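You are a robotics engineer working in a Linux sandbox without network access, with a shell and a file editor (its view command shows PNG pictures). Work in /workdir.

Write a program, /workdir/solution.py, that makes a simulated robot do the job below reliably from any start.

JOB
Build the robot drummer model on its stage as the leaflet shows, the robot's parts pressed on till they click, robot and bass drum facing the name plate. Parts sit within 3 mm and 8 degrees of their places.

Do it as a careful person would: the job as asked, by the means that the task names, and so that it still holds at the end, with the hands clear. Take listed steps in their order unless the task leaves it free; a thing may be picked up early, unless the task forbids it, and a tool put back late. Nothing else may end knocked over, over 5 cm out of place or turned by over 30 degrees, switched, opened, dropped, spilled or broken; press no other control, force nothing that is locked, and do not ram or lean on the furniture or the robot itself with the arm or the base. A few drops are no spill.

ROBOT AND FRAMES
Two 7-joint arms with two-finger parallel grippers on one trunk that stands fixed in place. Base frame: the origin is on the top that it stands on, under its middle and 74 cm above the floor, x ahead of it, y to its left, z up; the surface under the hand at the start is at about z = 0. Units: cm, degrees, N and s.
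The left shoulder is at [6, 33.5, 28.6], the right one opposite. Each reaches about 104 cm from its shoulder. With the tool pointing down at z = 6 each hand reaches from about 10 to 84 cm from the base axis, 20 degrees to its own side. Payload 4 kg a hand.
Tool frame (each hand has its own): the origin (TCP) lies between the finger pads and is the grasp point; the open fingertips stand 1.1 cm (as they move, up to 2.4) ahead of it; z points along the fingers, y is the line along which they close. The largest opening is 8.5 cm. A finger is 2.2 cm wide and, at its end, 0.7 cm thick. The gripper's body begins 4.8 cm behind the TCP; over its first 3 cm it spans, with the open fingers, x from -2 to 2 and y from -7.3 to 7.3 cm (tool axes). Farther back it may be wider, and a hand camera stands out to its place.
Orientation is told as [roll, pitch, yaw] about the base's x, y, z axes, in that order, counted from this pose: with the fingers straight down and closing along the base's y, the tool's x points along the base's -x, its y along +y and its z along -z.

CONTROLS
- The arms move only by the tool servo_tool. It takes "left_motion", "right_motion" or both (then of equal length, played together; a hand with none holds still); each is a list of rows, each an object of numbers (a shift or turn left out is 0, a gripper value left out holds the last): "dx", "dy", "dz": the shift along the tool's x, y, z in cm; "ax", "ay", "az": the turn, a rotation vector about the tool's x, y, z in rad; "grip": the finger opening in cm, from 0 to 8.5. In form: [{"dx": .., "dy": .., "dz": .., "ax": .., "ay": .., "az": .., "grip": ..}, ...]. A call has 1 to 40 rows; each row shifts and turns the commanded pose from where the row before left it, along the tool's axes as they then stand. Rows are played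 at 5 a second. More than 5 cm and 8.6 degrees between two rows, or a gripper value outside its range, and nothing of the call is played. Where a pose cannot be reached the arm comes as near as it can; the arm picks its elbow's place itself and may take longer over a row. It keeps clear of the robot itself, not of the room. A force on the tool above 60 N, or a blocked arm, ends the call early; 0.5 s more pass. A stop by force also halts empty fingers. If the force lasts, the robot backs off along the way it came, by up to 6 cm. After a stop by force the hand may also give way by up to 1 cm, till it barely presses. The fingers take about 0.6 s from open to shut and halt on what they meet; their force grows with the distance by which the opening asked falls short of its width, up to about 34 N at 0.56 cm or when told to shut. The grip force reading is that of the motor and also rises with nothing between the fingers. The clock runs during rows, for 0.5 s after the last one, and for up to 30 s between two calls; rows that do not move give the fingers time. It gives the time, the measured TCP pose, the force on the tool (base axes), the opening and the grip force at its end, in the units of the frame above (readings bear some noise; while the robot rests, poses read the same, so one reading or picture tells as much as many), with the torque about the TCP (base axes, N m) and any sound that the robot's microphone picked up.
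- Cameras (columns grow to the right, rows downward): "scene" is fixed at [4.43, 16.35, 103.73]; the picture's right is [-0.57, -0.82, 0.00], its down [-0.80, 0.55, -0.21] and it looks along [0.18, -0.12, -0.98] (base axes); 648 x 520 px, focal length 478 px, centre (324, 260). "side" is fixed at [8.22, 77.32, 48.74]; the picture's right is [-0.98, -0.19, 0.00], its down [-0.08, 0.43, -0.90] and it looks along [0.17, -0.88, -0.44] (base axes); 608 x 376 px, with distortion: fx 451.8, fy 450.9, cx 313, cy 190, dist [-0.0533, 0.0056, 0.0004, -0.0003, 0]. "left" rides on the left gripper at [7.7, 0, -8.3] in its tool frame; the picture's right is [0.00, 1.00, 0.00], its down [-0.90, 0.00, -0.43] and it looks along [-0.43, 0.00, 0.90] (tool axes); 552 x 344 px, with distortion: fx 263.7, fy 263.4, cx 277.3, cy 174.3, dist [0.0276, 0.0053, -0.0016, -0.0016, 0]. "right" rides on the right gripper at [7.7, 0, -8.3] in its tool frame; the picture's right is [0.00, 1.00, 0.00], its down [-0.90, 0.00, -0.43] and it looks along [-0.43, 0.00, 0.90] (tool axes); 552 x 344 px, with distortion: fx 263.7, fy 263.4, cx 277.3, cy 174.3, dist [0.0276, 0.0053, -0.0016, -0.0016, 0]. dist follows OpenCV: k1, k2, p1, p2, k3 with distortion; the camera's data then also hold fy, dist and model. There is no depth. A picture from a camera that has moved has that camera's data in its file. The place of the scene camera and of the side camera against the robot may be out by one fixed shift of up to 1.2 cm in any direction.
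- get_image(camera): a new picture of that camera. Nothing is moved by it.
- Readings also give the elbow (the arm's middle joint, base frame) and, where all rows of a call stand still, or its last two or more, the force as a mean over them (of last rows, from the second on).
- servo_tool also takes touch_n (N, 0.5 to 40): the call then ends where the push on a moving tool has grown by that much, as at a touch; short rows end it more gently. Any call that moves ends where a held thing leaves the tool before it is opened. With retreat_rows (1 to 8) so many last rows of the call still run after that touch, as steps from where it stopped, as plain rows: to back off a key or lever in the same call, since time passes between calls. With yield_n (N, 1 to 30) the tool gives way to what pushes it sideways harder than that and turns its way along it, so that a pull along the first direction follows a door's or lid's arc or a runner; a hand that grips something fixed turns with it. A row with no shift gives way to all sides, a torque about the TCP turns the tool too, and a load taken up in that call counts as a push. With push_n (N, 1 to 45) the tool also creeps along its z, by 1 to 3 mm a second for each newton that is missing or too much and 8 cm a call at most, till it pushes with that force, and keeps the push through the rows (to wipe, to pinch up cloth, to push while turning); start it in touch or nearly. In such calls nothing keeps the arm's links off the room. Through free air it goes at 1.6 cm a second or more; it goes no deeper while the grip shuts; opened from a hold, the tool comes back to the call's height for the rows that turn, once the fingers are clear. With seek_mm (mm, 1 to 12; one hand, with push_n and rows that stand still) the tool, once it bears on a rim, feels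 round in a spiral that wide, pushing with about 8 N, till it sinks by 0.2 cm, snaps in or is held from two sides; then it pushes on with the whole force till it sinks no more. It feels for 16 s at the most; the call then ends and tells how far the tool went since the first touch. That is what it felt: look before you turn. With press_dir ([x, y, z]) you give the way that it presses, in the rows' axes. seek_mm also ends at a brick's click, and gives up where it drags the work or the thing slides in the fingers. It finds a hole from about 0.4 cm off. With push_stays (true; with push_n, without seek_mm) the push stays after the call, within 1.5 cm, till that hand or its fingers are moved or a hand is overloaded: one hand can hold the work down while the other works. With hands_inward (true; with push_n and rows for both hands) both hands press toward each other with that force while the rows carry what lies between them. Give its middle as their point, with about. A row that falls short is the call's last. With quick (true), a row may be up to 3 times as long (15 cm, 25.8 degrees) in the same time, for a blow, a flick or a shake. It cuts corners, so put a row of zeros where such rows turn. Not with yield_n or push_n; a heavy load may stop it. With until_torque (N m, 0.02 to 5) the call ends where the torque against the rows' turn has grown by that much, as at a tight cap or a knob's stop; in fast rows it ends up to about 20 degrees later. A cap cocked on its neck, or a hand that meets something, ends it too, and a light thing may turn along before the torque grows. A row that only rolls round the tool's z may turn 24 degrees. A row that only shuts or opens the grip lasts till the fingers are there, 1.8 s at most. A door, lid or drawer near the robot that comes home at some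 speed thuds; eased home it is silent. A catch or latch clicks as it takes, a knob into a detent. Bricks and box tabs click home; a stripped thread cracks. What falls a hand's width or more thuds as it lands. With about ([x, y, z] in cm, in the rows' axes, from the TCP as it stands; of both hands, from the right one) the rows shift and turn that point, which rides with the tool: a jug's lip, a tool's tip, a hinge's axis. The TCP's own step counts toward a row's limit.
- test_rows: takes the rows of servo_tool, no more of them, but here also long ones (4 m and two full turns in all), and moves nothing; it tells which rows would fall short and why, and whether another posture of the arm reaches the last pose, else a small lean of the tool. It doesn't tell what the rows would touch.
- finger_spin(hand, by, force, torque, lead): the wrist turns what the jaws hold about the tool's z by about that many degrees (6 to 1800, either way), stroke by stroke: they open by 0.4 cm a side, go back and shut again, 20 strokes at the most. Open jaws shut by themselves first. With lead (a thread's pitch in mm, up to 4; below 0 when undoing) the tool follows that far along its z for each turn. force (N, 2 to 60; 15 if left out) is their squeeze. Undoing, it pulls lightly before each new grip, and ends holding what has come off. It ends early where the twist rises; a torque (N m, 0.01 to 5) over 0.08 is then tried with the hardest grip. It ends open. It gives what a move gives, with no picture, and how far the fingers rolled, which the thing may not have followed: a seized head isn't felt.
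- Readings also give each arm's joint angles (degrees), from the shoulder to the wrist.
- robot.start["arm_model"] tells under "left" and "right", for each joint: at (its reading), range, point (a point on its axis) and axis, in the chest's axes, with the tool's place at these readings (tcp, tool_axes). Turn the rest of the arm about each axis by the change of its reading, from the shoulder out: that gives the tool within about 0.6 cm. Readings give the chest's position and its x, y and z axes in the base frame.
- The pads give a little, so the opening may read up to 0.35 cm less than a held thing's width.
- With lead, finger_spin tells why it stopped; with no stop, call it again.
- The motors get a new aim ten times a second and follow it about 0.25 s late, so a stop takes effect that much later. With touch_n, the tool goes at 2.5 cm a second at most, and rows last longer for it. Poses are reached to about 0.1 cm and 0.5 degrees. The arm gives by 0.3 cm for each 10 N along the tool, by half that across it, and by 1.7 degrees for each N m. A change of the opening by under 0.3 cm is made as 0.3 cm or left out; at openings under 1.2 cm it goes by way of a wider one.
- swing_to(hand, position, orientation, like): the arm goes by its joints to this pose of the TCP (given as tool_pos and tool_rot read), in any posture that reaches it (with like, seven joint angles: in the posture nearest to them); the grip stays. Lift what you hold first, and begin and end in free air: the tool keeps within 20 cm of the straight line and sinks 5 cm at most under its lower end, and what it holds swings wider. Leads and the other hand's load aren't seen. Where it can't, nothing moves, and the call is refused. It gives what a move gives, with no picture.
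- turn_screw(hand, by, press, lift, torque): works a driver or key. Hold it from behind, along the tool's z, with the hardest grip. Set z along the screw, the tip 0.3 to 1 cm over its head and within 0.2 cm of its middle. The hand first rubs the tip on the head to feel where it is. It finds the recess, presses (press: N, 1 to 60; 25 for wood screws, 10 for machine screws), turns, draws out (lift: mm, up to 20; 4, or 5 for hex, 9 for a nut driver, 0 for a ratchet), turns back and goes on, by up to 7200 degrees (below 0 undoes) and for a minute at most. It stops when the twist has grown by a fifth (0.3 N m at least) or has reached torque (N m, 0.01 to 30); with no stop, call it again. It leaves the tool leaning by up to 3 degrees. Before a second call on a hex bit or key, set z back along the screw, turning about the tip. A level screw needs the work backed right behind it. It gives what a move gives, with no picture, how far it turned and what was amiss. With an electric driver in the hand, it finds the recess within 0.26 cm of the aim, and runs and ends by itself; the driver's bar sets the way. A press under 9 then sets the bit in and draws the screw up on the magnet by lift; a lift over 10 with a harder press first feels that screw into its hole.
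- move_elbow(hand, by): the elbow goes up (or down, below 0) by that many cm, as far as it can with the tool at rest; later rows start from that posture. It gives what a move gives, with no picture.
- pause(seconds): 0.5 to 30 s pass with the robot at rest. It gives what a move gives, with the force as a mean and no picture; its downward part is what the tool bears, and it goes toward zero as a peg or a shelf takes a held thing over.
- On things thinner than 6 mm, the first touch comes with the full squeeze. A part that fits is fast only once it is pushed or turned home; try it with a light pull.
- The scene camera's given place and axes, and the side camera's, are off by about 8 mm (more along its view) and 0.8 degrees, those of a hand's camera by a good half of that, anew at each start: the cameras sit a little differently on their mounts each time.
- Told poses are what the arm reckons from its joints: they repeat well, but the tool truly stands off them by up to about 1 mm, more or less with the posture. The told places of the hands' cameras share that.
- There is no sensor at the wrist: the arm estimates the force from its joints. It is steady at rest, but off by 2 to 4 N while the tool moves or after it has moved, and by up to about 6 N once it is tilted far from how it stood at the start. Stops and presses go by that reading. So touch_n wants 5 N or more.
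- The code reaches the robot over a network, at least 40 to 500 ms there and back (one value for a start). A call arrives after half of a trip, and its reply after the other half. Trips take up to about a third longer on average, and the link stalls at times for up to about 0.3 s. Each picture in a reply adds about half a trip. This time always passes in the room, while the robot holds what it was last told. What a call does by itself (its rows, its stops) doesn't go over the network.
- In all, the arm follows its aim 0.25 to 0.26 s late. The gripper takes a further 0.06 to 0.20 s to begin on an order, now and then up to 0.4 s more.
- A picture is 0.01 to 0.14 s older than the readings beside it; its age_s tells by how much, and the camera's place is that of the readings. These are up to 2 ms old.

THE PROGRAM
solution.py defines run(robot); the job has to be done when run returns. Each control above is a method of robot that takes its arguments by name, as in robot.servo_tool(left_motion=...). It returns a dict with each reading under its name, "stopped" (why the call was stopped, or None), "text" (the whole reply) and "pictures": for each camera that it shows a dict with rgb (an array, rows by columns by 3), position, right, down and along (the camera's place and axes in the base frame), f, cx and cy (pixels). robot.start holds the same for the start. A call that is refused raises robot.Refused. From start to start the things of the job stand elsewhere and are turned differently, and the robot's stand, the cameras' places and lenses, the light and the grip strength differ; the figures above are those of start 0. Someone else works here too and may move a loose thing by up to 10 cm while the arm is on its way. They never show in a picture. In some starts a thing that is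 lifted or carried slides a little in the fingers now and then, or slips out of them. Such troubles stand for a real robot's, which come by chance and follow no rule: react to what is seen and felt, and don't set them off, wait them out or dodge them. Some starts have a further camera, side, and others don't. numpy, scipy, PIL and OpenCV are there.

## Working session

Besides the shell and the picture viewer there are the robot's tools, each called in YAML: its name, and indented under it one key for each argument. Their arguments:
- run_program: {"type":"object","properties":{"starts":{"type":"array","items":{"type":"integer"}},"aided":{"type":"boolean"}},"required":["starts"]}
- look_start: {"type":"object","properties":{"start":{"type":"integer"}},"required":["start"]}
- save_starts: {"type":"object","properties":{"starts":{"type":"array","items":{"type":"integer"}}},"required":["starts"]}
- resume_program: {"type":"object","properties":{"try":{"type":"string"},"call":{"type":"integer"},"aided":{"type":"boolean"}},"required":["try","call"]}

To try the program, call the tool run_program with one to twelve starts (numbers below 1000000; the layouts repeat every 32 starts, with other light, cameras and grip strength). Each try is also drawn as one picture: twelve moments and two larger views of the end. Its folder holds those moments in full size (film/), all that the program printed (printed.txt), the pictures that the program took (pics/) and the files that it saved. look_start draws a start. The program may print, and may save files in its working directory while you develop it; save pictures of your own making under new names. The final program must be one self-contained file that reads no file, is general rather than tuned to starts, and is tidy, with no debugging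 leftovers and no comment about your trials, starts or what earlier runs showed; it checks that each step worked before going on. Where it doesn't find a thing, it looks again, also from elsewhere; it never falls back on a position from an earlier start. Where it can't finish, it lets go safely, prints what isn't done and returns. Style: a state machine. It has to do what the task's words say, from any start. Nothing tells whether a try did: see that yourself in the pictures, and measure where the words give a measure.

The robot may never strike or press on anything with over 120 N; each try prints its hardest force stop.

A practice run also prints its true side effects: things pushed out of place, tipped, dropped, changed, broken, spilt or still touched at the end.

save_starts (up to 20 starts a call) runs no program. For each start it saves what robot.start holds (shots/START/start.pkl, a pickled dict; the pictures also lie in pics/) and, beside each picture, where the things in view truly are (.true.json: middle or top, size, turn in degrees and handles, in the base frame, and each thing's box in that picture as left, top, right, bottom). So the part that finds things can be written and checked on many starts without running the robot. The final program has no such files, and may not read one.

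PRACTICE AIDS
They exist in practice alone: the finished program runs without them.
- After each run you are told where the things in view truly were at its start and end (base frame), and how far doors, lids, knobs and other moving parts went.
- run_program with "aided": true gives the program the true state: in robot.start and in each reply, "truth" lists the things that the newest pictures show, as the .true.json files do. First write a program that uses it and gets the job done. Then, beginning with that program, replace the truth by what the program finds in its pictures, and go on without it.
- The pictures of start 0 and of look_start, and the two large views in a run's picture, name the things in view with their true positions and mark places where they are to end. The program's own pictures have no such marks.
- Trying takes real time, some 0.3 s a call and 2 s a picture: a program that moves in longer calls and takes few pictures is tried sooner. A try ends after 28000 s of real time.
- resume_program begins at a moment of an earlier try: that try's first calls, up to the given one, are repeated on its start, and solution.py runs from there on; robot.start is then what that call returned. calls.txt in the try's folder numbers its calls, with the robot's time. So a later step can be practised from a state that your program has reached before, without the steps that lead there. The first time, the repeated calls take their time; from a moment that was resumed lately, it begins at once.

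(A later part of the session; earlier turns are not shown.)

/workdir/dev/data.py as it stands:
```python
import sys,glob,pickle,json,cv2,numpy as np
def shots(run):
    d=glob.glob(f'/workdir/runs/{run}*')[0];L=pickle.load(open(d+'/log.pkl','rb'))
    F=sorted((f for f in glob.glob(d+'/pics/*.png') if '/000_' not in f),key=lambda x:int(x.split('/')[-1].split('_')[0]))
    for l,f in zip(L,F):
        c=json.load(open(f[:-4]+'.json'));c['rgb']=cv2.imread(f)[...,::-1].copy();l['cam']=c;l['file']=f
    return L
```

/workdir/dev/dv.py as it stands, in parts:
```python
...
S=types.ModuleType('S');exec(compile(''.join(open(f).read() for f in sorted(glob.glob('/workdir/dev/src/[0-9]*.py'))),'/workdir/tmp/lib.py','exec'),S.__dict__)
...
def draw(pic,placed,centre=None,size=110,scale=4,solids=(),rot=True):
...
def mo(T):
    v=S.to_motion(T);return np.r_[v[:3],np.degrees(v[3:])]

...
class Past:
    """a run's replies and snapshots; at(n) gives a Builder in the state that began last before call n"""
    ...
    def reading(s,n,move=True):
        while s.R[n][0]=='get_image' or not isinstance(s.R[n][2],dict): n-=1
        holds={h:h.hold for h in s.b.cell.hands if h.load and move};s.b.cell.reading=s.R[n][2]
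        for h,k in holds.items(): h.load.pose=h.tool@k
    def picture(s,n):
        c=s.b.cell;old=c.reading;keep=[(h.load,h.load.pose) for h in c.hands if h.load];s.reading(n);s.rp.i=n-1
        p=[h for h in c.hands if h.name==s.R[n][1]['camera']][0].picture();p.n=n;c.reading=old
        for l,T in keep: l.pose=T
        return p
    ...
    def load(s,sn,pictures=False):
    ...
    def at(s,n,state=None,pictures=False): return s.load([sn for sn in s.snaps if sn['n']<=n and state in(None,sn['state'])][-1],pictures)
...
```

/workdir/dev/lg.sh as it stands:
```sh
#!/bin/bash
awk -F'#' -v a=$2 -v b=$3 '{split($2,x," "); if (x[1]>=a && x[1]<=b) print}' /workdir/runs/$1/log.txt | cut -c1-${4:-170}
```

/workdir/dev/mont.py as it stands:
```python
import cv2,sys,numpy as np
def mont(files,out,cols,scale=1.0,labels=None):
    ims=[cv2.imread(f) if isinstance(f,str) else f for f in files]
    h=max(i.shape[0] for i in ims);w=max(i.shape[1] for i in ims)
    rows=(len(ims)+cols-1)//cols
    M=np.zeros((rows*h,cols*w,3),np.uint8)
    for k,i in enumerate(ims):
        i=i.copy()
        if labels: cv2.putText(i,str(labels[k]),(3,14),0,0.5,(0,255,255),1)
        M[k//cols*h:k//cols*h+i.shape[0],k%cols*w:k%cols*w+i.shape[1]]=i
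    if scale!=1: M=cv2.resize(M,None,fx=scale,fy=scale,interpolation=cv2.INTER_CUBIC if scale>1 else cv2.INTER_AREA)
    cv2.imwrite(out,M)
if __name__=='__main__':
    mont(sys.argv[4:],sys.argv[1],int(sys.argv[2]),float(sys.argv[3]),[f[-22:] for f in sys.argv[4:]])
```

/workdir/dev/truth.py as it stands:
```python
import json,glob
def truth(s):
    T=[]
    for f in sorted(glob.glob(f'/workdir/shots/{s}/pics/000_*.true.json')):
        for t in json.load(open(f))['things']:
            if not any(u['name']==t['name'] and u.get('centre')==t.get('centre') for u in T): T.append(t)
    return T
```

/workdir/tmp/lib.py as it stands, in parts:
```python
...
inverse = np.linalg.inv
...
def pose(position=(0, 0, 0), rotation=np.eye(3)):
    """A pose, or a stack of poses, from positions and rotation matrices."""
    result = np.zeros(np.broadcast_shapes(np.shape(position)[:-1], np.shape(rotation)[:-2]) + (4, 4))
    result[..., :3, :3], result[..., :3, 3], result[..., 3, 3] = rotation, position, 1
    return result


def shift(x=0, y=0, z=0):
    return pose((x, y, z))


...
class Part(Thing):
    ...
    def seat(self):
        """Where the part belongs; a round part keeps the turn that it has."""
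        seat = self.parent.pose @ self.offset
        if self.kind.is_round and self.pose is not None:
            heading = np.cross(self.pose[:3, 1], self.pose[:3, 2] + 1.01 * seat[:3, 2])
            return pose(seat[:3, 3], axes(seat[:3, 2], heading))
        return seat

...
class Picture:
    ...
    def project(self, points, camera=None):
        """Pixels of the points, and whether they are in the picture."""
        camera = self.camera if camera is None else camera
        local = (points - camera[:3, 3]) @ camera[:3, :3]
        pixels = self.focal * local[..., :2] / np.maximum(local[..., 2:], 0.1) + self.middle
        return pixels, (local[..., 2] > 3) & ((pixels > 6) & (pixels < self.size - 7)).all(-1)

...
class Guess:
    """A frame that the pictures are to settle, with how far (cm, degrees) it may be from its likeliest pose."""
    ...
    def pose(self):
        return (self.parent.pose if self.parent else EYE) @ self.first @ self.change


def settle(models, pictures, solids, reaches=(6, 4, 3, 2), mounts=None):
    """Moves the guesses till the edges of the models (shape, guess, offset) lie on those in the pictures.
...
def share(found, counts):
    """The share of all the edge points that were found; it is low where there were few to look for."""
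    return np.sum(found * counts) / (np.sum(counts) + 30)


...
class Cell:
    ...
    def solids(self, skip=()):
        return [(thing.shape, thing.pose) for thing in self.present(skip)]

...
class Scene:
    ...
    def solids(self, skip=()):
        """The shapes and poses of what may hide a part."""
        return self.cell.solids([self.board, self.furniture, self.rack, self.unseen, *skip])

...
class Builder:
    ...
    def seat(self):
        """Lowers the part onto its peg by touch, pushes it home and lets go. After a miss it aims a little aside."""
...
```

```bash
cd /workdir && grep "measure" runs/033_start1117/log.txt | head -42 | cut -c1-90; cat > tmp/d2.py <<'E'
from dv import *
P=Past('033_start1117');b=P.at(347)
sc=b.scene;T0=sc.stage.pose.copy()
for ns in ((348,349),(352,353),(377,378)):
    pics=[P.picture(n) for n in ns];P.reading(ns[0]);sol=sc.solids([sc.stage])
    for reaches in ((7,4,3,2,2),(14,10,7,4,3,2),(3,2)):
        for dx in (-.6,-.3,0,.3,.6):
            t=time.time()
            g=S.Guess(T0,(.4,.4,.03),(.1,.1,1.5),start=T0@S.shift(dx))
            f,c=S.settle([(S.STAGE,g,S.EYE)],pics,sol,reaches)
            print(ns,reaches,dx,'%.2f'%S.share(f,c),f,mo(S.inverse(T0)@g.pose)[[0,1,5]],'%.2fs'%(time.time()-t))
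E
dev/py tmp/d2.py
```

```text
 163 #61    measure 2 [0.6  0.62] stage [ 0.03  0.05 -0.01] [-0.14 -0.    3.51 -0.19  0.35
 166 #65    measure 2 [0.57 0.54] stage [ 0.01 -0.    0.02] [ 0.    0.08  1.29  0.39 -0.17
 173 #70    measure 2 [0.55 0.52] stage [-0.02  0.   -0.02] [-0.02  0.01  0.01 -0.1  -0.14
 177 #74    measure 2 [0.6 0.6] stage [ 0.01 -0.01 -0.02] [-0.01 -0.    0.02 -0.2   0.07 -
 254 #103    measure 2 [0.68 0.58 0.56] stage [-0.02  0.02 -0.02] [0.07 0.08 3.53 0.38 0.3
 258 #107    measure 2 [0.66 0.59 0.56] stage [-0.02 -0.    0.01] [-0.01  0.01  1.27 -0.21
 264 #112    measure 2 [0.67 0.52 0.54] stage [ 0.    0.01 -0.01] [ 0.02 -0.02 -0.01  0.07
 268 #116    measure 2 [0.7  0.57 0.57] stage [ 0.    0.   -0.05] [ 0.02 -0.   -0.02  0.15
 299 #129    measure 2 [0.78 0.64 0.58] stage [ 0.01 -0.03  0.01] [-0.02  0.11  3.52  0.01
 302 #133    measure 2 [0.8  0.66 0.55] stage [0.   0.01 0.02] [-0.    0.05  1.28 -0.1   0
 309 #138    measure 2 [0.81 0.68 0.55] stage [ 0.01 -0.   -0.02] [-0.02 -0.01  0.11  0.79
 313 #142    measure 2 [0.77 0.69 0.58] stage [ 0.01 -0.01 -0.01] [-0.02  0.01  0.15  3.68
 325 #151    measure 2 [0.78 0.67 0.56] stage [-0.02  0.03  0.02] [-0.01  0.    0.   -0.53
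 425 #192    measure 2 [0.63 0.6  0.56] stage [-0.08 -0.05 -0.01] [ 0.07 -0.14  3.01 -3.82
 428 #196    measure 2 [0.64 0.6  0.51] stage [0.01 0.01 0.02] [ 0.05  0.05  1.28  0.24  0
 435 #201    measure 2 [0.63 0.56 0.51] stage [ 0.   -0.03 -0.01] [-0.01 -0.03  0.09  0.06
 439 #205    measure 2 [0.63 0.62 0.55] stage [-0.03  0.02  0.01] [ 0.01 -0.01  0.14  3.45
 464 #218    measure 2 [0.79 0.5  0.57] stage [0.04 0.01 0.03] [ 0.   -0.01  0.01  0.03 -0
 545 #253    measure 2 [0.7  0.65 0.52] stage [0.05 0.02 0.  ] [-0.17 -0.17  3.74 -0.62  1
 549 #257    measure 2 [0.66 0.68 0.47] stage [ 0.03 -0.01 -0.02] [ 0.02 -0.03  1.26 -0.35
 556 #263    measure 2 [0.65 0.61 0.4 ] stage [-0.05  0.03 -0.01] [ 0.01 -0.   -0.02  0.19
 559 #267    measure 2 [0.67 0.66 0.42] stage [-0.02 -0.01  0.04] [-0.   -0.    0.03 -0.02
 626 #289    measure 2 [0.55 0.34] stage [ 0.01  0.04 -0.01] [ 0.05 -0.21  3.31 -0.89 -0.5
 629 #293    measure 2 [0.53 0.32] stage [ 0.05  0.   -0.04] [ 0.02  0.    1.26 -0.46  0.0
 636 #298    measure 2 [0.52 0.32] stage [-0.03  0.    0.03] [-0.02  0.04  0.03  0.27  0.1
 640 #302    measure 2 [0.58 0.48] stage [-0.01 -0.04  0.01] [-0.01  0.02  0.01  0.07  0.1
 681 #318    measure 2 [0.67 0.39] stage [ 0.   -0.02  0.03] [ 0.01 -0.01  3.43 -0.14 -0.1
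 684 #322    measure 2 [0.65 0.35] stage [ 0.01  0.   -0.01] [-0.05  0.06  1.19  0.74  0.2
 690 #328    measure 2 [0.65 0.35] stage [0.   0.   0.03] [ 0.05  0.02  0.02 -0.25  0.04 -
 694 #332    measure 2 [0.65 0.42] stage [ 0.   -0.   -0.04] [ 0.03 -0.02 -0.01  0.2  -0.1
 740 #349    measure 2 [0.67 0.45] stage [-0.35 -0.01  0.03] [ 0.53  0.15  2.98  0.36 -4.7
 743 #353    measure 2 [0.53 0.4 ] stage [-0.58 -0.   -0.08] [ 0.5  -0.07  1.3  -0.29  0.3
 745 #356    measure 2 [0.54 0.41] stage [-0.25  0.02 -0.02] [ 0.35 -0.04  1.24  0.01 -1.0
 747 #359    measure 2 [0.56 0.39] stage [-0.04 -0.01  0.01] [-0.03  0.02  1.29 -0.05  0.7
 753 #365    measure 2 [0.49 0.44] stage [-0.79  0.01  0.01] [ 0.77 -0.04  2.67 -0.16  0.9
 757 #369    measure 2 [0.43 0.41] stage [-0.48 -0.01  0.01] [ 0.47  0.03  1.3  -0.13  0.5
 759 #372    measure 2 [0.39 0.44] stage [-0.34 -0.01 -0.03] [ 0.    0.02  1.26  0.27  6. 
 761 #375    measure 2 [0.37 0.44] stage [-0.46  0.01  0.04] [ 0.44 -0.03  1.31 -0.06  0. 
 763 #378    measure 2 [0.37 0.43] stage [-0.79  0.    0.01] [ 0.74 -0.01  1.18  0.    0.0
 767 #382    measure 2 [0.4] stage [ 0.37 -0.02 -0.04]
 777 #389    measure 2 [0.4  0.51] stage [-0.12  0.    0.01] [ 0.14 -0.01  3.46  0.22 -0.3
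 780 #393    measure 2 [0.36 0.47] stage [ 0.3   0.03 -0.02] [-0.31 -0.01  1.28 -0.33  0.0
(348, 349) (7, 4, 3, 2, 2) -0.6 0.53 [[0.48 0.66]] [-0.97 -0.   -0.09] 0.15s
(348, 349) (7, 4, 3, 2, 2) -0.3 0.55 [[0.5  0.68]] [-0.76 -0.   -0.08] 0.07s
(348, 349) (7, 4, 3, 2, 2) 0 0.68 [[0.73 0.69]] [ 0.03 -0.01 -0.07] 0.07s
(348, 349) (7, 4, 3, 2, 2) 0.3 0.68 [[0.72 0.69]] [ 0.05 -0.01 -0.07] 0.07s
(348, 349) (7, 4, 3, 2, 2) 0.6 0.68 [[0.73 0.69]] [ 0.03 -0.01 -0.06] 0.07s
(348, 349) (14, 10, 7, 4, 3, 2) -0.6 0.68 [[0.73 0.69]] [ 0.01 -0.01 -0.06] 0.09s
(348, 349) (14, 10, 7, 4, 3, 2) -0.3 0.68 [[0.72 0.7 ]] [ 0.01 -0.01 -0.07] 0.09s
(348, 349) (14, 10, 7, 4, 3, 2) 0 0.68 [[0.73 0.7 ]] [ 0.01 -0.01 -0.07] 0.09s
(348, 349) (14, 10, 7, 4, 3, 2) 0.3 0.68 [[0.73 0.69]] [ 0.01 -0.01 -0.06] 0.08s
(348, 349) (14, 10, 7, 4, 3, 2) 0.6 0.68 [[0.72 0.7 ]] [ 0.01 -0.01 -0.07] 0.09s
(348, 349) (3, 2) -0.6 0.51 [[0.44 0.68]] [-0.69 -0.01 -0.08] 0.03s
(348, 349) (3, 2) -0.3 0.52 [[0.45 0.67]] [-0.65 -0.   -0.1 ] 0.03s
(348, 349) (3, 2) 0 0.56 [[0.5  0.69]] [ 0.04 -0.01 -0.07] 0.03s
(348, 349) (3, 2) 0.3 0.69 [[0.73 0.7 ]] [ 0.01 -0.01 -0.06] 0.03s
(348, 349) (3, 2) 0.6 0.56 [[0.5 0.7]] [ 0.51 -0.02 -0.03] 0.03s
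(352, 353) (7, 4, 3, 2, 2) -0.6 0.52 [[0.48 0.66]] [-0.91 -0.01 -0.08] 0.14s
(352, 353) (7, 4, 3, 2, 2) -0.3 0.53 [[0.48 0.69]] [-0.68 -0.01 -0.08] 0.07s
(352, 353) (7, 4, 3, 2, 2) 0 0.69 [[0.74 0.7 ]] [ 0.03 -0.01 -0.06] 0.07s
(352, 353) (7, 4, 3, 2, 2) 0.3 0.68 [[0.74 0.7 ]] [ 0.03 -0.01 -0.05] 0.07s
(352, 353) (7, 4, 3, 2, 2) 0.6 0.69 [[0.74 0.7 ]] [ 0.03 -0.01 -0.06] 0.06s
(352, 353) (14, 10, 7, 4, 3, 2) -0.6 0.69 [[0.74 0.7 ]] [ 0.03 -0.01 -0.06] 0.08s
(352, 353) (14, 10, 7, 4, 3, 2) -0.3 0.69 [[0.74 0.7 ]] [ 0.03 -0.01 -0.06] 0.08s
(352, 353) (14, 10, 7, 4, 3, 2) 0 0.69 [[0.74 0.7 ]] [ 0.03 -0.01 -0.05] 0.09s
(352, 353) (14, 10, 7, 4, 3, 2) 0.3 0.69 [[0.74 0.7 ]] [ 0.03 -0.01 -0.06] 0.08s
(352, 353) (14, 10, 7, 4, 3, 2) 0.6 0.69 [[0.74 0.7 ]] [ 0.03 -0.01 -0.05] 0.08s
(352, 353) (3, 2) -0.6 0.50 [[0.42 0.68]] [-0.79 -0.01 -0.08] 0.03s
(352, 353) (3, 2) -0.3 0.54 [[0.48 0.69]] [-0.63 -0.01 -0.06] 0.03s
(352, 353) (3, 2) 0 0.55 [[0.5 0.7]] [-0.07 -0.01 -0.05] 0.03s
(352, 353) (3, 2) 0.3 0.69 [[0.74 0.7 ]] [ 0.03 -0.01 -0.06] 0.03s
(352, 353) (3, 2) 0.6 0.55 [[0.51 0.68]] [ 0.48 -0.02 -0.02] 0.03s
(377, 378) (7, 4, 3, 2, 2) -0.6 0.53 [[0.47 0.68]] [-0.89 -0.01 -0.1 ] 0.14s
(377, 378) (7, 4, 3, 2, 2) -0.3 0.52 [[0.45 0.68]] [-0.64 -0.01 -0.09] 0.06s
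(377, 378) (7, 4, 3, 2, 2) 0 0.67 [[0.7 0.7]] [-0.03 -0.02 -0.05] 0.07s
(377, 378) (7, 4, 3, 2, 2) 0.3 0.67 [[0.7 0.7]] [-0.03 -0.02 -0.05] 0.07s
(377, 378) (7, 4, 3, 2, 2) 0.6 0.67 [[0.7 0.7]] [-0.02 -0.02 -0.06] 0.07s
(377, 378) (14, 10, 7, 4, 3, 2) -0.6 0.67 [[0.7  0.71]] [-0.03 -0.02 -0.05] 0.09s
(377, 378) (14, 10, 7, 4, 3, 2) -0.3 0.67 [[0.7  0.72]] [-0.03 -0.02 -0.05] 0.09s
(377, 378) (14, 10, 7, 4, 3, 2) 0 0.68 [[0.71 0.72]] [-0.03 -0.02 -0.05] 0.08s
(377, 378) (14, 10, 7, 4, 3, 2) 0.3 0.67 [[0.7  0.71]] [-0.04 -0.02 -0.05] 0.08s
(377, 378) (14, 10, 7, 4, 3, 2) 0.6 0.68 [[0.7  0.72]] [-0.03 -0.02 -0.05] 0.08s
(377, 378) (3, 2) -0.6 0.51 [[0.44 0.69]] [-0.74 -0.01 -0.09] 0.03s
(377, 378) (3, 2) -0.3 0.51 [[0.44 0.69]] [-0.53 -0.02 -0.07] 0.03s
(377, 378) (3, 2) 0 0.54 [[0.48 0.71]] [-0.08 -0.02 -0.04] 0.03s
(377, 378) (3, 2) 0.3 0.67 [[0.7 0.7]] [ 0.01 -0.01 -0.06] 0.02s
(377, 378) (3, 2) 0.6 0.54 [[0.48 0.7 ]] [ 0.45 -0.02 -0.03] 0.03s
```

```bash
cd /workdir && n=$(grep -n "FIND large cymbal's stand" runs/033_start1099/log.txt | head -1 | cut -d: -f1); sed -n "$n,+175p" runs/033_start1099/log.txt | grep -v "load True" | cut -c1-150; grep -h "^clock" runs/0{25,26,27,28,29,30,31,32,33}_*/printed.txt | awk '{print $4}' | sort -n | uniq -c
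```

```text
1055 #490 FIND large cymbal's stand right
1055 #490 PICK large cymbal's stand right
1068 #494    refine True 0.45 [ 0.05  0.02  0.09  0.04  0.05 -0.  ]
1073 #497    grip left at [28.28 14.56  0.83] g [-0.19 -0.23  6.61] [ 0.17  0.2  -0.97] w 1.20/1.20 tilt 15
1074 #498 CARRY large cymbal's stand left
1078 #501    no way right [43.15 11.29 17.42] [-0.48  0.34 -0.81]
1096 #506    watch [  6.79 -25.38  17.38] own [ 2.2  -9.52 16.32]
1096 #506 LINE_UP large cymbal's stand left
1096 #508    measure 2 [0.63 0.31] stage [-0.1  -0.02  0.1 ] [-0.05 -0.09  3.63 -0.02 -0.11  0.  ]
1099 #512    measure 2 [0.57 0.23] stage [-0.   -0.01  0.18] [-0.17 -0.23  1.39  0.63 -0.39 -0.  ]
1101 #515    measure 2 [0.56 0.23] stage [ 0.    0.   -0.07] [ 0.01 -0.01  1.26 -0.24  0.25 -0.  ]
1101 #515 SEAT large cymbal's stand left
1105 #517    stop left row 4 (l [27.12  7.47  9.97] [-1.2 -1.3  1.6] h 1.02
1106 #518    push (12,) {} [ 0.01 -0.02 -0.01]  [-2.   0.3 11.3] h 1.01
1108 #519 LINE_UP large cymbal's stand left
1108 #521    measure 2 [0.59 0.27] stage [-0.   -0.   -0.02] [0.17 0.19 2.54 0.07 0.12 0.  ]
1111 #525    measure 2 [0.57 0.25] stage [0.   0.01 0.06] [-0.08 -0.23  1.42 -0.09 -0.49  0.  ]
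1113 #528    measure 2 [0.58 0.24] stage [-0.01  0.   -0.  ] [ 0.04 -0.04  1.2   0.21 -0.03 -0.  ]
1113 #528 SEAT large cymbal's stand left
1116 #530    stop left row 5 (l [26.95  7.41  9.98] [-3.3 -2.   0.5] h 1.06
1118 #531    push (12,) {} [ 0.01 -0.02 -0.02]  [-4.3 -0.5 10.1] h 1.04
1119 #532 LINE_UP large cymbal's stand left
1119 #534    measure 2 [0.59 0.26] stage [ 0.03  0.   -0.16] [-0.    0.31  2.53 -0.27  0.33 -0.  ]
1122 #538    measure 2 [0.55 0.23] stage [-0.02 -0.03  0.19] [-0.12 -0.16  1.33 -0.08 -0.5   0.  ]
1124 #541    measure 2 [0.57 0.25] stage [-0.    0.03 -0.13] [-0.04 -0.01  1.24  0.27 -0.09 -0.  ]
1124 #541 SEAT large cymbal's stand left
1128 #543    stop left row 5 (l [27.24  7.39  9.96] [-1.9 -1.4  0.7] h 1.05
1129 #544    push (12,) {} [ 0.02 -0.02 -0.02]  [-2.9  0.3 12.4] h 1.03
1131 #545 LINE_UP large cymbal's stand left
1131 #547    measure 2 [0.6  0.27] stage [-0.01  0.01 -0.01] [ 0.14 -0.03  2.48 -0.41  0.31 -0.  ]
1134 #551    measure 2 [0.57 0.24] stage [ 0.01 -0.02  0.13] [-0.18 -0.17  1.31  0.39 -0.14 -0.  ]
1136 #554    measure 2 [0.58 0.24] stage [-0.03  0.01 -0.11] [-0.03 -0.06  1.33 -0.28  0.14 -0.  ]
1136 #554 SEAT large cymbal's stand left
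1139 #556    stop left row 4 (l [27.05  7.6   9.99] [-1.2 -0.9  0.9] h 1.12
1141 #557    push (12,) {} [ 0.01 -0.01 -0.02]  [-2.1  0.6 11.1] h 1.10
1142 #558 LINE_UP large cymbal's stand left
1142 #560    measure 2 [0.61 0.28] stage [ 0.02  0.   -0.06] [ 0.19  0.31  2.55 -0.12  0.19 -0.  ]
1145 #564    measure 2 [0.58 0.26] stage [-0.    0.    0.07] [-0.25 -0.19  1.42  0.29 -0.16 -0.  ]
1148 #567    measure 2 [0.58 0.26] stage [ 0.01  0.01 -0.1 ] [ 0.02  0.01  1.18  0.32 -0.14 -0.  ]
1148 #567 SEAT large cymbal's stand left
1151 #569    stop left row 5 (l [26.97  7.42  9.98] [ 0.3 -1.8 -0.4] h 1.12
1152 #570    push (12,) {} [ 0.01 -0.03 -0.02]  [-1.  0. 12.] h 1.09
1154 #571   !! it does not go onto its peg
1154 #571 RECOVER large cymbal's stand left
1154 #573    measure 2 [0.59] stage [0.01 0.01 0.02]
1154 #573 CARRY large cymbal's stand left
1179 #580    watch [26.3  -0.03 17.51] own [ 2.1  -9.3  16.34]
1179 #580 LINE_UP large cymbal's stand left
1179 #582    measure 2 [0.52 0.33] stage [ 0.02 -0.04 -0.1 ] [-0.01 -0.06  3.49 -0.71  0.35 -0.  ]
1183 #586    measure 2 [0.5  0.29] stage [ 0.01  0.   -0.  ] [ 0.    0.07  1.26  0.74 -0.07 -0.  ]
1183 #586 SEAT large cymbal's stand left
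1186 #588    stop left row 5 (l [27.42  7.19  9.98] [-2.1 -1.2  1.6] h 0.97
1188 #589    push (12,) {} [ 0.02 -0.01 -0.02]  [-2.2 -0.5 10.9] h 0.95
1189 #590 LINE_UP large cymbal's stand left
1189 #592    measure 2 [0.52 0.31] stage [ 0.01  0.01 -0.  ] [ 0.16 -0.15  2.44 -0.26 -0.12  0.  ]
1192 #596    measure 2 [0.5  0.28] stage [ 0.02 -0.02 -0.01] [ 0.06  0.    1.32  0.43 -0.04 -0.  ]
1192 #596 SEAT large cymbal's stand left
1196 #598    stop left row 5 (l [27.    7.36  9.96] [-1.3 -1.9  0.5] h 0.97
1197 #599    push (12,) {} [ 0.02 -0.02 -0.01]  [-2.3 -0.4 10.4] h 0.96
1198 #600 LINE_UP large cymbal's stand left
1198 #602    measure 2 [0.53 0.32] stage [-0.02  0.03 -0.02] [-0.02  0.21  2.5  -0.61  0.57 -0.  ]
1202 #606    measure 2 [0.49 0.28] stage [ 0.02 -0.02 -0.01] [-0.06  0.04  1.29  0.68 -0.2  -0.  ]
1202 #606 SEAT large cymbal's stand left
1205 #608    stop left row 4 (l [27.27  6.95  9.99] [-0.8 -0.8  1.7] h 0.94
1207 #609    push (12,) {} [-0.01  0.01 -0.02]  [-1.2 -0.7 11.1] h 0.92
1208 #610 LINE_UP large cymbal's stand left
1208 #612    measure 2 [0.51 0.29] stage [-0.03  0.    0.01] [-0.12 -0.18  2.52  0.18  0.17  0.  ]
1211 #616    measure 2 [0.49 0.28] stage [ 0.02 -0.   -0.04] [ 0.05 -0.01  1.2  -0.39 -0.09  0.  ]
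1211 #616 SEAT large cymbal's stand left
1215 #618    stop left row 5 (l [27.34  7.38  9.99] [-0.2 -1.3  0.3] h 0.97
1216 #619    push (12,) {} [ 0.03 -0.03 -0.02]  [-1.4  0.2 10.3] h 0.95
1218 #620 LINE_UP large cymbal's stand left
1218 #622    measure 2 [0.51 0.34] stage [-0.02  0.03 -0.03] [ 0.25 -0.11  2.45 -0.77 -0.05  0.  ]
1221 #626    measure 2 [0.5  0.29] stage [ 0.01 -0.03  0.  ] [ 0.01  0.02  1.29  0.53 -0.27 -0.  ]
1221 #626 SEAT large cymbal's stand left
1224 #628    stop left row 5 (l [26.98  7.1   9.98] [-1.3 -0.9  0.5] h 0.96
1226 #629    push (12,) {} [ 0.01 -0.03 -0.03]  [-2.5  0.6 12.4] h 0.93
1227 #630   !! it does not go onto its peg
1227 #630 RECOVER large cymbal's stand left
1229 #633    measure 2 [0.58] stage [-0.04 -0.02 -0.  ]
1229 #633 CARRY large cymbal's stand left
1232 #636    watch [26.26 -0.02 17.34] own [ 2.13 -9.51 16.27]
1232 #636 LINE_UP large cymbal's stand left
1232 #638    measure 2 [0.52 0.32] stage [ 0.01 -0.01  0.01] [-0.01 -0.1   3.58 -0.28 -0.02  0.  ]
1236 #642    measure 2 [0.51 0.29] stage [ 0.02  0.03 -0.  ] [-0.04  0.14  1.26  0.75  0.27  0.  ]
1236 #642 SEAT large cymbal's stand left
1240 #644    stop left row 6 (l [27.43  7.04  9.95] [-2.  -1.1  0.1] h 0.92
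1241 #645    push (12,) {} [ 0.02 -0.02 -0.02]  [-2.3 -0.3 11.9] h 0.90
1243 #646 LINE_UP large cymbal's stand left
1243 #648    measure 2 [0.52 0.31] stage [-0.01  0.01 -0.01] [ 0.07 -0.28  2.45  0.15  0.05  0.  ]
1246 #652    measure 2 [0.49 0.29] stage [0.02 0.01 0.  ] [-0.06  0.03  1.25  0.14  0.22  0.  ]
1246 #652 SEAT large cymbal's stand left
1250 #654    stop left row 6 (l [27.16  7.37  9.96] [-1.4 -1.5  1. ] h 0.93
1251 #655    push (12,) {} [ 0.   -0.01 -0.02]  [-2.  -0.7 12. ] h 0.91
1252 #656 LINE_UP large cymbal's stand left
1252 #658    measure 2 [0.52 0.31] stage [-0.02  0.   -0.02] [0.14 0.15 2.43 0.15 0.   0.  ]
1256 #662    measure 2 [0.48 0.28] stage [0.03 0.   0.02] [-0.01 -0.1   1.27 -0.2  -0.24  0.  ]
1256 #662 SEAT large cymbal's stand left
1259 #664    stop left row 5 (l [27.06  6.92  9.99] [-1.4  0.   0.7] h 0.96
1261 #665    push (12,) {} [ 0.02 -0.04 -0.02]  [-2.3  1.1 12.6] h 0.94
1262 #666 LINE_UP large cymbal's stand left
1262 #668    measure 2 [0.49 0.27] stage [-0.02 -0.02 -0.01] [-0.23 -0.    2.55  0.23  0.02  0.  ]
1265 #672    measure 2 [0.49 0.29] stage [ 0.    0.02 -0.01] [ 0.08  0.09  1.25 -0.26 -0.25  0.  ]
1265 #672 SEAT large cymbal's stand left
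1269 #674    stop left row 5 (l [27.53  7.23 10.  ] [-1.9 -0.6  1.4] h 0.98
1270 #675    push (12,) {} [ 0.01  0.   -0.02]  [-2.2 -0.5 10.7] h 0.96
1272 #676 LINE_UP large cymbal's stand left
1272 #678    measure 2 [0.52 0.34] stage [-0.01 -0.   -0.  ] [ 0.26 -0.24  2.5  -0.3   0.3  -0.  ]
1275 #682    measure 2 [0.5  0.28] stage [ 0.01  0.   -0.01] [-0.03  0.07  1.31  0.46 -0.06 -0.  ]
1275 #682 SEAT large cymbal's stand left
1278 #684    stop left row 5 (l [26.96  7.25  9.95] [ 0.  -1.1  1.8] h 0.92
1280 #685    push (12,) {} [ 0.   -0.01 -0.02]  [-0.4 -0.5 10.9] h 0.90
1281 #686   !! it does not go onto its peg
1281 #686 RECOVER large cymbal's stand left
1282 #689    measure 2 [0.59] stage [-0.03  0.    0.01]
1282 #689 CARRY large cymbal's stand left
1282 #690 SET_DOWN large cymbal's stand left
1289 #692    stop left row 16 ( [27.22 17.07  7.48] [-2.1 -1.2  0.5] h -1.56
1292 #694 FIND large cymbal's stand left
1304 #700    confirm large cymbal's stand True 0.43 True [  27.09   17.17    0.9     0.06    0.13 -165.35]
1304 #700 PICK large cymbal's stand left
1315 #703    refine True 0.46 [-0.03 -0.09 -0.02 -0.04  0.    0.  ]
1321 #706    grip left at [27.09 17.27  0.89] g [-0.34  0.41  7.48] [ 0.17 -0.2  -0.97] w 1.20/1.20 tilt 15
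1322 #707 CARRY large cymbal's stand left
1361 #717    watch [26.24  0.14 17.49] own [ 2.46 -9.85 17.16]
1361 #717 LINE_UP large cymbal's stand left
1361 #719    measure 2 [0.5  0.33] stage [ 0.01 -0.05 -0.03] [-0.1  -0.07  3.63 -0.01 -0.02  0.  ]
1365 #723    measure 2 [0.46 0.28] stage [ 0.03  0.09 -0.04] [0.14 0.12 1.15 1.22 0.13 0.  ]
1367 #726    measure 2 [0.47 0.28] stage [-0.    0.02  0.01] [-0.04  0.03  1.25  0.3  -0.04 -0.  ]
1367 #726 SEAT large cymbal's stand left
1370 #728    stop left row 6 (l [27.36  6.66 10.87] [-1.4 -0.8  0.8] h 0.88
1372 #729    push (12,) {} [ 0.03 -0.07 -0.04]  [-2.  -0.3 12.1] h 0.84
1373 #730 LINE_UP large cymbal's stand left
     24 0
     15 1
      3 2
      3 3
      2 4
      1 12
      1 47
```

```bash
cd /workdir && dev/lg.sh 033_start1099 730 790 150 | grep -v "load True"; cat > tmp/d1.py <<'E'
from dv import *
P=Past(sys.argv[1]);ims=[]
for n0 in map(int,sys.argv[2:]):
    sn=[s for s in P.snaps if s['n']>=n0][0];b=P.load(sn);sc=b.scene;print(sn['n'],sn['state'],mo(sc.stage.pose),mo(b.part.pose))
    for n in (n0-1,n0):
        p=P.picture(n);c=p.project(b.part.seat[None,:3,3]+(0,0,2))[0][0]
        ims.append(draw(p,[(S.STAGE,sc.stage.pose),(b.part.shape,b.part.pose)],centre=c,size=130,scale=4.9,solids=sc.solids([sc.stage,b.part]),rot=False))
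mont(ims,'/workdir/tmp/a.png',2)
E
dev/py tmp/d1.py 033_start1099 515 586
```

```text
1373 #730 LINE_UP large cymbal's stand left
1373 #732    measure 2 [0.47 0.33] stage [-0.05 -0.06  0.01] [ 0.   -0.24  2.33 -2.26 -1.11  0.  ]
1377 #736    measure 2 [0.47 0.29] stage [ 0.02  0.   -0.02] [-0.1   0.02  1.28  1.03  0.8   0.  ]
1377 #736 SEAT large cymbal's stand left
1382 #738    stop left row 13 ( [27.19  6.71  9.97] [-1.5 -0.6  1. ] h 0.07
1383 #739    push (8,) {} [ 0.01  0.   -0.01]  [-1.7 -0.6  7.6] h 0.06
1383 #741    measure 2 [0.43 0.22] stage [ 0.02  0.05 -0.02] [ 0.24  0.2  -0.09  1.76  0.27  0.  ]
1387 #743 CHECK large cymbal's stand left
1387 #745    measure 2 [0.49 0.4 ] stage [-0.03 -0.07  0.03] [ 0.01  0.01  0.04  0.43 -0.27 -0.  ]
1387 #745 FIND small cymbal's stand left
1387 #745 PICK small cymbal's stand left
1407 #753    refine True 0.22 [ 0.03  0.01  0.03 -0.24 -0.07 -0.  ]
1412 #756    grip right at [ 45.32 -16.55   0.9 ] g [-1.75 -0.31  6.52] [ 0.85  0.15 -0.5 ] w 1.20/1.20 tilt 20
1414 #757 CARRY small cymbal's stand right
1444 #764    watch [-15.23  -8.86  18.68] own [11.19 -7.14  7.69]
1444 #764 LINE_UP small cymbal's stand right
1444 #766    measure 2 [0.59 0.31] stage [ 0.05 -0.01  0.25] [-0.48  0.08  3.37 -0.5   2.36 -0.  ]
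1448 #770    measure 2 [0.5  0.28] stage [-0.01  0.01 -0.06] [ 0.02  0.02  1.28 -0.33  0.62 -0.  ]
1448 #770 SEAT small cymbal's stand right
1451 #772    stop right row 4 (r [ 28.83 -13.24   9.92] [1.2 3.3 3.3] h 1.04
1453 #773    push (12,) {} [-0.04 -0.07 -0.83]  [0.5 5.6 3. ] h 0.22
1454 #774    push (8,) {} [-0.01  0.01 -0.03]  [1.4 5.4 7.8] h 0.19
1454 #776    measure 2 [0.52 0.29] stage [ 0.01 -0.03  0.01] [-0.    0.02  0.09  0.26 -0.54 -0.  ]
1458 #778 CHECK small cymbal's stand right
1458 #780    measure 2 [0.54 0.35] stage [ 0.03  0.06 -0.04] [ 0.01  0.03  0.08 -0.14  0.29 -0.  ]
1458 #780 FIND large cymbal right
1458 #780 PICK large cymbal right
515 SEAT [ 32.33  -2.41   0.92   0.05  -0.17 -89.92] [27.12  7.38  3.75 -0.47  0.02 53.52]
586 SEAT [ 32.33  -2.45   0.94  -0.    -0.29 -90.15] [27.09  7.42  3.75  0.46  0.2  53.44]
```

View /workdir/tmp/a.png

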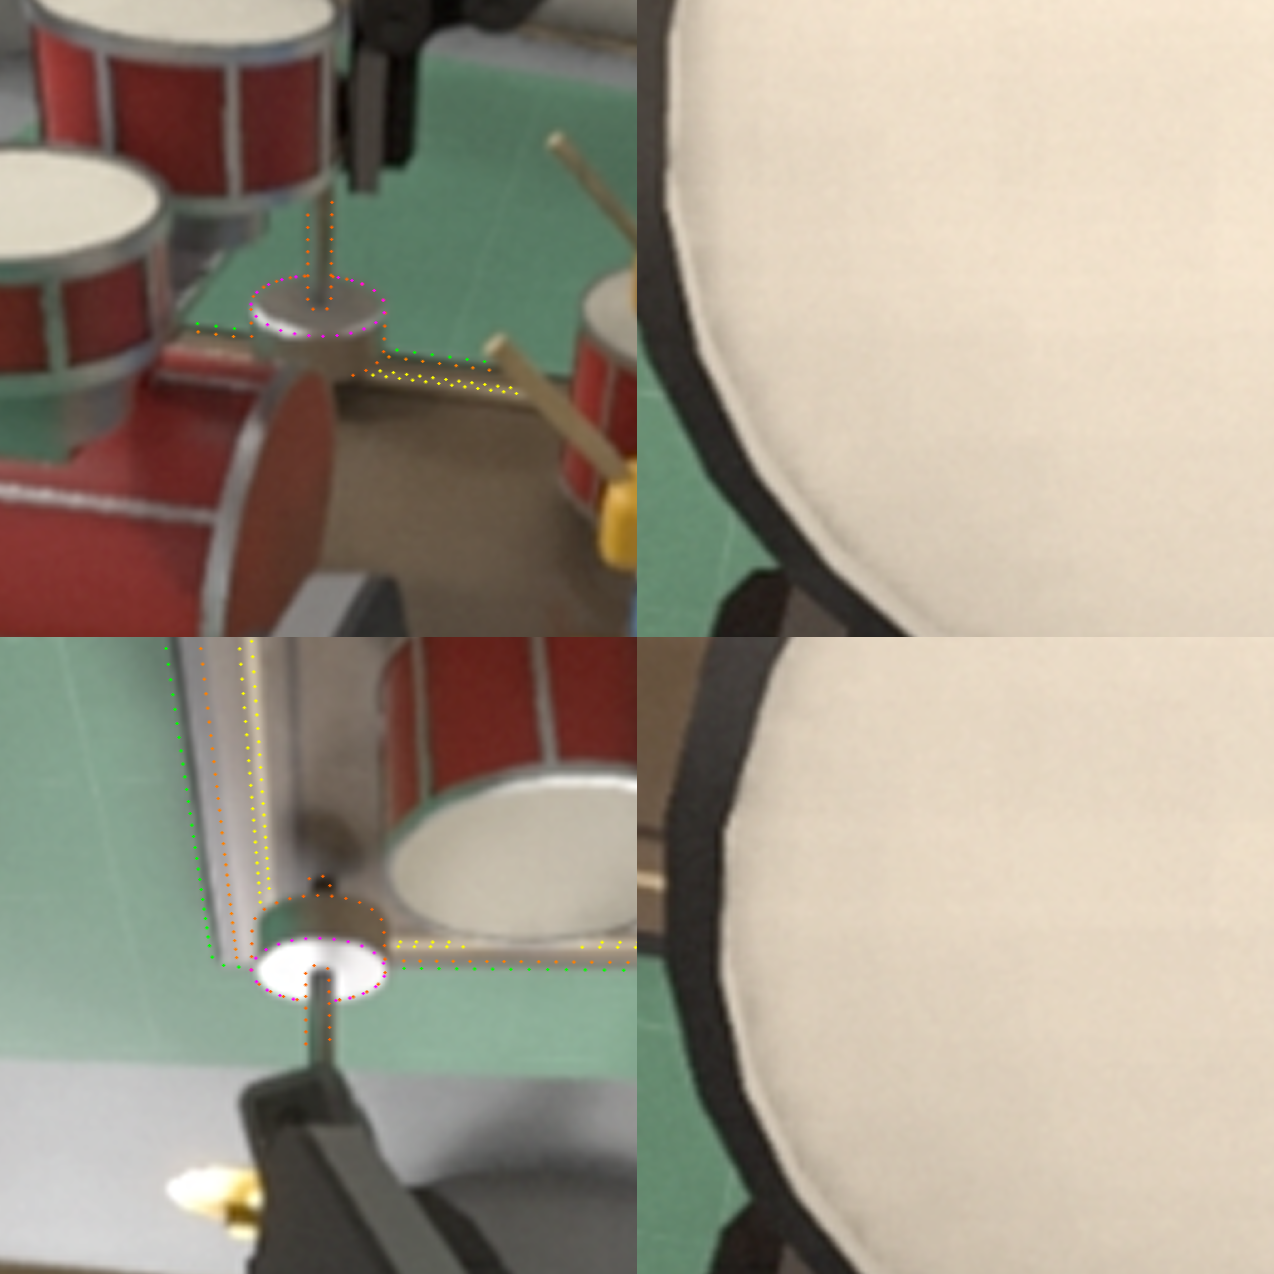

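```bash
cd /workdir && cat dev/src/60_plans.py; cat dev/ed.py
```

```text
# ---------------------------------------------------------------------------------------------- plans

PASSING_COST = 5
LEANS = shift(z=1.9) @ turn(X, [0, -12, 12]) @ shift(z=-1.9)  # of the fingers across their pads


class Planner:
    """Chooses grasps that serve both where a part lies and at its seat, if need be by way of the other hand."""

    def __init__(self, cell):
        self.cell, self.random = cell, cell.random

    def costs(self, hand, tools, widths, part, slack=0.0):
        """What it costs to work on a part at each tool pose, and to come and go; inf where that cannot be done."""
        visits = ((tools, 0), (tools, SPARE), (tools @ shift(z=-2.5), SPARE), (tools @ BACK, SPARE), (LIFT @ tools, 0))
        tilt = angle(tools[:, :3, 2], -Z)
        leeway = np.min([hand.leeway(frames) for frames, _ in visits[1:]], 0)
        room = np.where((tilt < 72) & (leeway > 4), 2.0, 0)
        for width, (frames, spare) in itertools.product(np.unique(widths), visits):
            alive = np.flatnonzero((room > 0) & (widths == width))
            clearance = self.cell.clearance(hand, frames[alive], width + spare, skip=[part])
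            room[alive] = np.minimum(room[alive], clearance + slack)
        crossing = np.maximum(10 - hand.side * (tools[:, 1, 3] - 20 * tools[:, 1, 2]), 0)
        costs = (tilt / 40) ** 2 + (crossing / 20) ** 2 + 12 / np.maximum(leeway, 1) + 0.4 / (np.abs(room) + 0.15)
        return np.where(room > 0, costs, np.inf)

    def table(self, hand, part, frame, lean=EYE, slack=0.0):
        """The costs of all the grasps (turns x grasps) on a part at this pose."""
        grasps, widths, _ = part.kind.grasps
        tools = frame @ part.kind.spins[:, None] @ grasps @ lean
        costs = self.costs(hand, tools.reshape(-1, 4, 4), np.tile(widths, len(tools)), part, slack)
        return costs.reshape(tools.shape[:2])

    def picks(self, part):
        """Ways to pick a part up, the best first: a hand, its grasp, its lean out of that grasp, and the width."""
        grasps, widths, costs = part.kind.grasps
        grasps = (part.kind.spins[:, None] @ grasps).reshape(-1, 4, 4)
        widths = np.tile(widths, len(part.kind.spins))
        at_seat = {hand: self.table(hand, part, part.seat, slack=0.1).min(0) for hand in self.cell.hands}
        for leans in (LEANS[:1], LEANS[1:]):
            tables = [(hand, lean, self.table(hand, part, part.pose, lean) + costs
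                       + self.random.random(len(costs)) * part.tries) for hand in at_seat for lean in leans]
            options = [((table + at_seat[hand]).flat[index], hand, lean, index)
                       for hand, lean, table in tables for index in cheapest((table + at_seat[hand]).ravel(), 4)]
            if min((option[0] for option in options), default=np.inf) > 7 + PASSING_COST:
                for (hand, lean, table), width in itertools.product(tables, np.unique(widths)):
                    for index in cheapest(np.where(widths == width, table.ravel(), np.inf), 4):
                        meetings = self.meetings(hand, part, inverse(grasps[index]), width, at_seat[hand.other])
                        onward = meetings[0][0] if meetings else 30
                        options.append((table.flat[index] + PASSING_COST + onward, hand, lean, index))
            for _, hand, lean, index in sorted(options, key=lambda option: option[0])[:8]:
                yield hand, grasps[index], lean, widths[index]

    def shoves(self, part):
        """Ways to push a part to where it is easier to grip, the best first: a hand, its pose and its stroke."""
        options = []
        for way, hand in itertools.product(turn(Z, np.arange(0, 360, 45))[:, :3, 0], self.cell.hands):
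            moved, stroke = pose(2.3 * way) @ part.pose, pose(3 * way)
            if min(gap_between(part.shape, moved[None], *solid)[0] for solid in self.cell.solids([part])) > -0.3:
                tools = self.pokes(hand, part, way)
                tables = [self.table(taker, part, moved) + part.kind.grasps[2] for taker in self.cell.hands]
                onward = min(np.min(tables), 30)
                costs = self.costs(hand, tools, 0.0, part) + self.costs(hand, stroke @ tools, 0.0, part) + onward
                costs -= 2 * way @ unit(part.centre - (6, np.sign(part.centre[1]) * 33, 0))  # away from the arms' feet
                options += [(costs[index], hand, tools[index], stroke) for index in cheapest(costs, 2)]
        return [option[1:] for option in sorted(options, key=lambda option: option[0])[:6]]

    def pokes(self, hand, part, way):
        """Tool poses that put the shut fingertips low down behind a part, about to meet it if they go this way."""
        count, fingers, skin = 40000, gripper(0), carry(part.pose, part.shape.skin[0])
        tips = self.random.choice(skin, count) + self.random.normal(-1.5 * way, 0.4, (count, 3))
        sways = pose(tips, spin(self.random.normal(size=(count, 3)) * (0.4, 0.4, 0)) @ TOOL_DOWN)
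        tools = sways @ turn(Z, self.random.uniform(0, 360, count)) @ shift(z=-fingertip_reach(0))
        heights = np.maximum(self.random.choice([0, BOARD_TOP + 0.12], count), skin[:, 2].min() + 0.25)
        tools[:, 2, 3] += heights - carry(tools, fingers.tips)[..., 2].min(1)
        tools = tools[hand.leeway(tools) > 6][:8000]
        for step, least, most in ((0 * Z, 0.3, 0.9), (1.4 * way, -9, -0.18), (1.5 * Z, 0.3, 9), (3.5 * Z, 0.5, 9)):
            gaps = fingers.gap(part.shape, inverse(pose(step) @ tools) @ part.pose)
            tools = tools[(gaps > least) & (gaps < most)]
        return tools[:400]

    def seats(self, hand):
        """The tool poses that would put the part in the hand on its seat, the best first."""
        tools = hand.load.seat @ hand.load.kind.spins @ inverse(hand.hold)
        return tools[cheapest(self.costs(hand, tools, hand.width, hand.load, slack=0.2) + 0.2 * hand.effort(tools), 4)]

    def meetings(self, giver, part, hold, width, at_seat):
        """Ways to pass a part on, the best first: cost, the giver's pose, the taker's grasp and its width."""
        taker, (grasps, widths, costs), spins = giver.other, part.kind.grasps, part.kind.spins
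        grasps = (spins[:, None] @ grasps).reshape(-1, 4, 4)
        widths, costs = np.tile(widths, len(spins)), np.tile(costs + at_seat, len(spins))
        spread = angle((hold @ grasps)[:, :3, 2], Z)
        costs = np.where((spread > 55) & (spread < 155), costs + ((spread - 95) / 35) ** 2, np.inf)
        room = np.where(np.isfinite(costs), 1.5, 0)
        moments = ((0, SPARE, 0), (SPARE, 0, 0), (0, SPARE, 2.5))
        for other_width, (opening, spare, back) in itertools.product(np.unique(widths), moments):
            mine, theirs = gripper(width + opening), gripper(other_width + spare)
            for first, second, flip in ((mine, theirs, False), (theirs, mine, True)):
                alive = np.flatnonzero((room > 0.25) & (widths == other_width))
                between = hold @ grasps[alive] @ shift(z=-back)
                room[alive] = np.minimum(room[alive], first.gap(second, inverse(between) if flip else between))
        costs = np.where(room > 0.25, costs + 1 / np.maximum(room, 0.25), np.inf)
        meetings = []
        for index in cheapest(costs, 3):
            meetings += [(costs[index] + cost, tool, grasps[index], widths[index])
                         for cost, tool in self.meeting_places(giver, part, hold, hold @ grasps[index])]
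        return sorted(meetings, key=lambda meeting: meeting[0])

    def meeting_places(self, giver, part, hold, between):
        """Costs and poses of the giver at which both hands can stand, this far apart, in free air."""
        taker, count = giver.other, 3000
        middle = axes(between[:3, 2] + Z, (between[:3, 2] - Z) * giver.side)
        sways = spin(self.random.normal(size=(count, 3)) * (0.45, 0.45, 0.7))
        tools = pose(self.random.uniform((22, -20, 9), (46, 20, 24), (count, 3)), sways @ axes(-Z, Y) @ middle.T)
        stands = ((giver, tools), (giver, tools @ BACK), (taker, tools @ between), (taker, tools @ between @ BACK))
        leeway = np.min([hand.leeway(frames) for hand, frames in stands], 0)
        costs = np.where(leeway > 5, 15 / np.maximum(leeway, 1) + 0.08 * tools[:, 2, 3], np.inf)
        order = cheapest(costs, 120)
        for hand, frames in stands:
            load = (part.shape, hold) if hand is giver else None
            order = order[self.cell.clearance(hand, frames[order], OPEN, load, [part]) > 2]
        mine, theirs = giver.links(tools[order])[:, :-2], taker.links(tools[order] @ between)[:, :-2]
        gaps = length(mine[:, :, None] - theirs[:, None]).min((1, 2))
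        return [(costs[index], tools[index]) for index in order[gaps > 2 * LINK_RADIUS + 5][:2]]

    def presses(self, part):
        """Hands and poses for pressing a part home with the shut fingertips, the best first."""
        leans = (turn(Z, np.arange(0, 360, 30))[:, None] @ turn(Y, [0, -12, 12])).reshape(-1, 4, 4)
        crown = part.seat @ shift(z=part.kind.crown + 0.4)
        tools = crown @ leans @ pose(rotation=TOOL_DOWN) @ shift(z=-fingertip_reach(0))
        tilts = angle(tools[:, :3, 2], -Z)
        costs = np.concatenate([self.costs(hand, tools, 0.0, part) + 0.25 * hand.effort(tools) + tilts / 10
                                for hand in self.cell.hands])
        return [(self.cell.hands[index // len(tools)], tools[index % len(tools)]) for index in cheapest(costs, 5)]

    def rests(self, hand):
        """Tool poses that hold the part just over a free spot of the board, upright if that can be done."""
        part, count = hand.load, 400
        turns = [hand.aim[:3, :3], hand.hold[:3, :3].T, axes(-Z, hand.aim[:3, 0] + 0.1)]
        choice = self.random.integers(3, size=count)
        places = self.random.uniform((22, -32, 0), (46, 32, 0), (count, 3))
        tools = pose(places, spin(self.random.uniform(-3, 3, (count, 1)) * Z) @ np.array(turns)[choice])
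        tools[:, 2, 3] = BOARD_TOP + 0.6 - carry(tools @ hand.hold, part.shape.tips)[..., 2].min(1)
        free = self.cell.clearance(hand, shift(z=2) @ tools, hand.width + SPARE, (part.shape, hand.hold), [part]) > 2.3
        costs = self.costs(hand, tools, hand.width, part) + 0.3 * hand.effort(tools) + 4 * (choice != 1)
        return tools[cheapest(np.where(free, costs, np.inf), 5)]


import re,glob
def F(k): return glob.glob(f'/workdir/dev/src/{k}_*.py')[0]
def sub(k,a,b):
    p=F(k);s=open(p).read();assert s.count(a)>=1,(p,a);open(p,'w').write(s.replace(a,b))
def cut(k,a,b,new):
    """replace from the text a up to (not including) the text b; b=None: to the end"""
    p=F(k);s=open(p).read();i=s.index(a);j=len(s) if b is None else s.index(b,i+1);open(p,'w').write(s[:i]+new+s[j:])
def add(k,new): open(F(k),'a').write(new)
```

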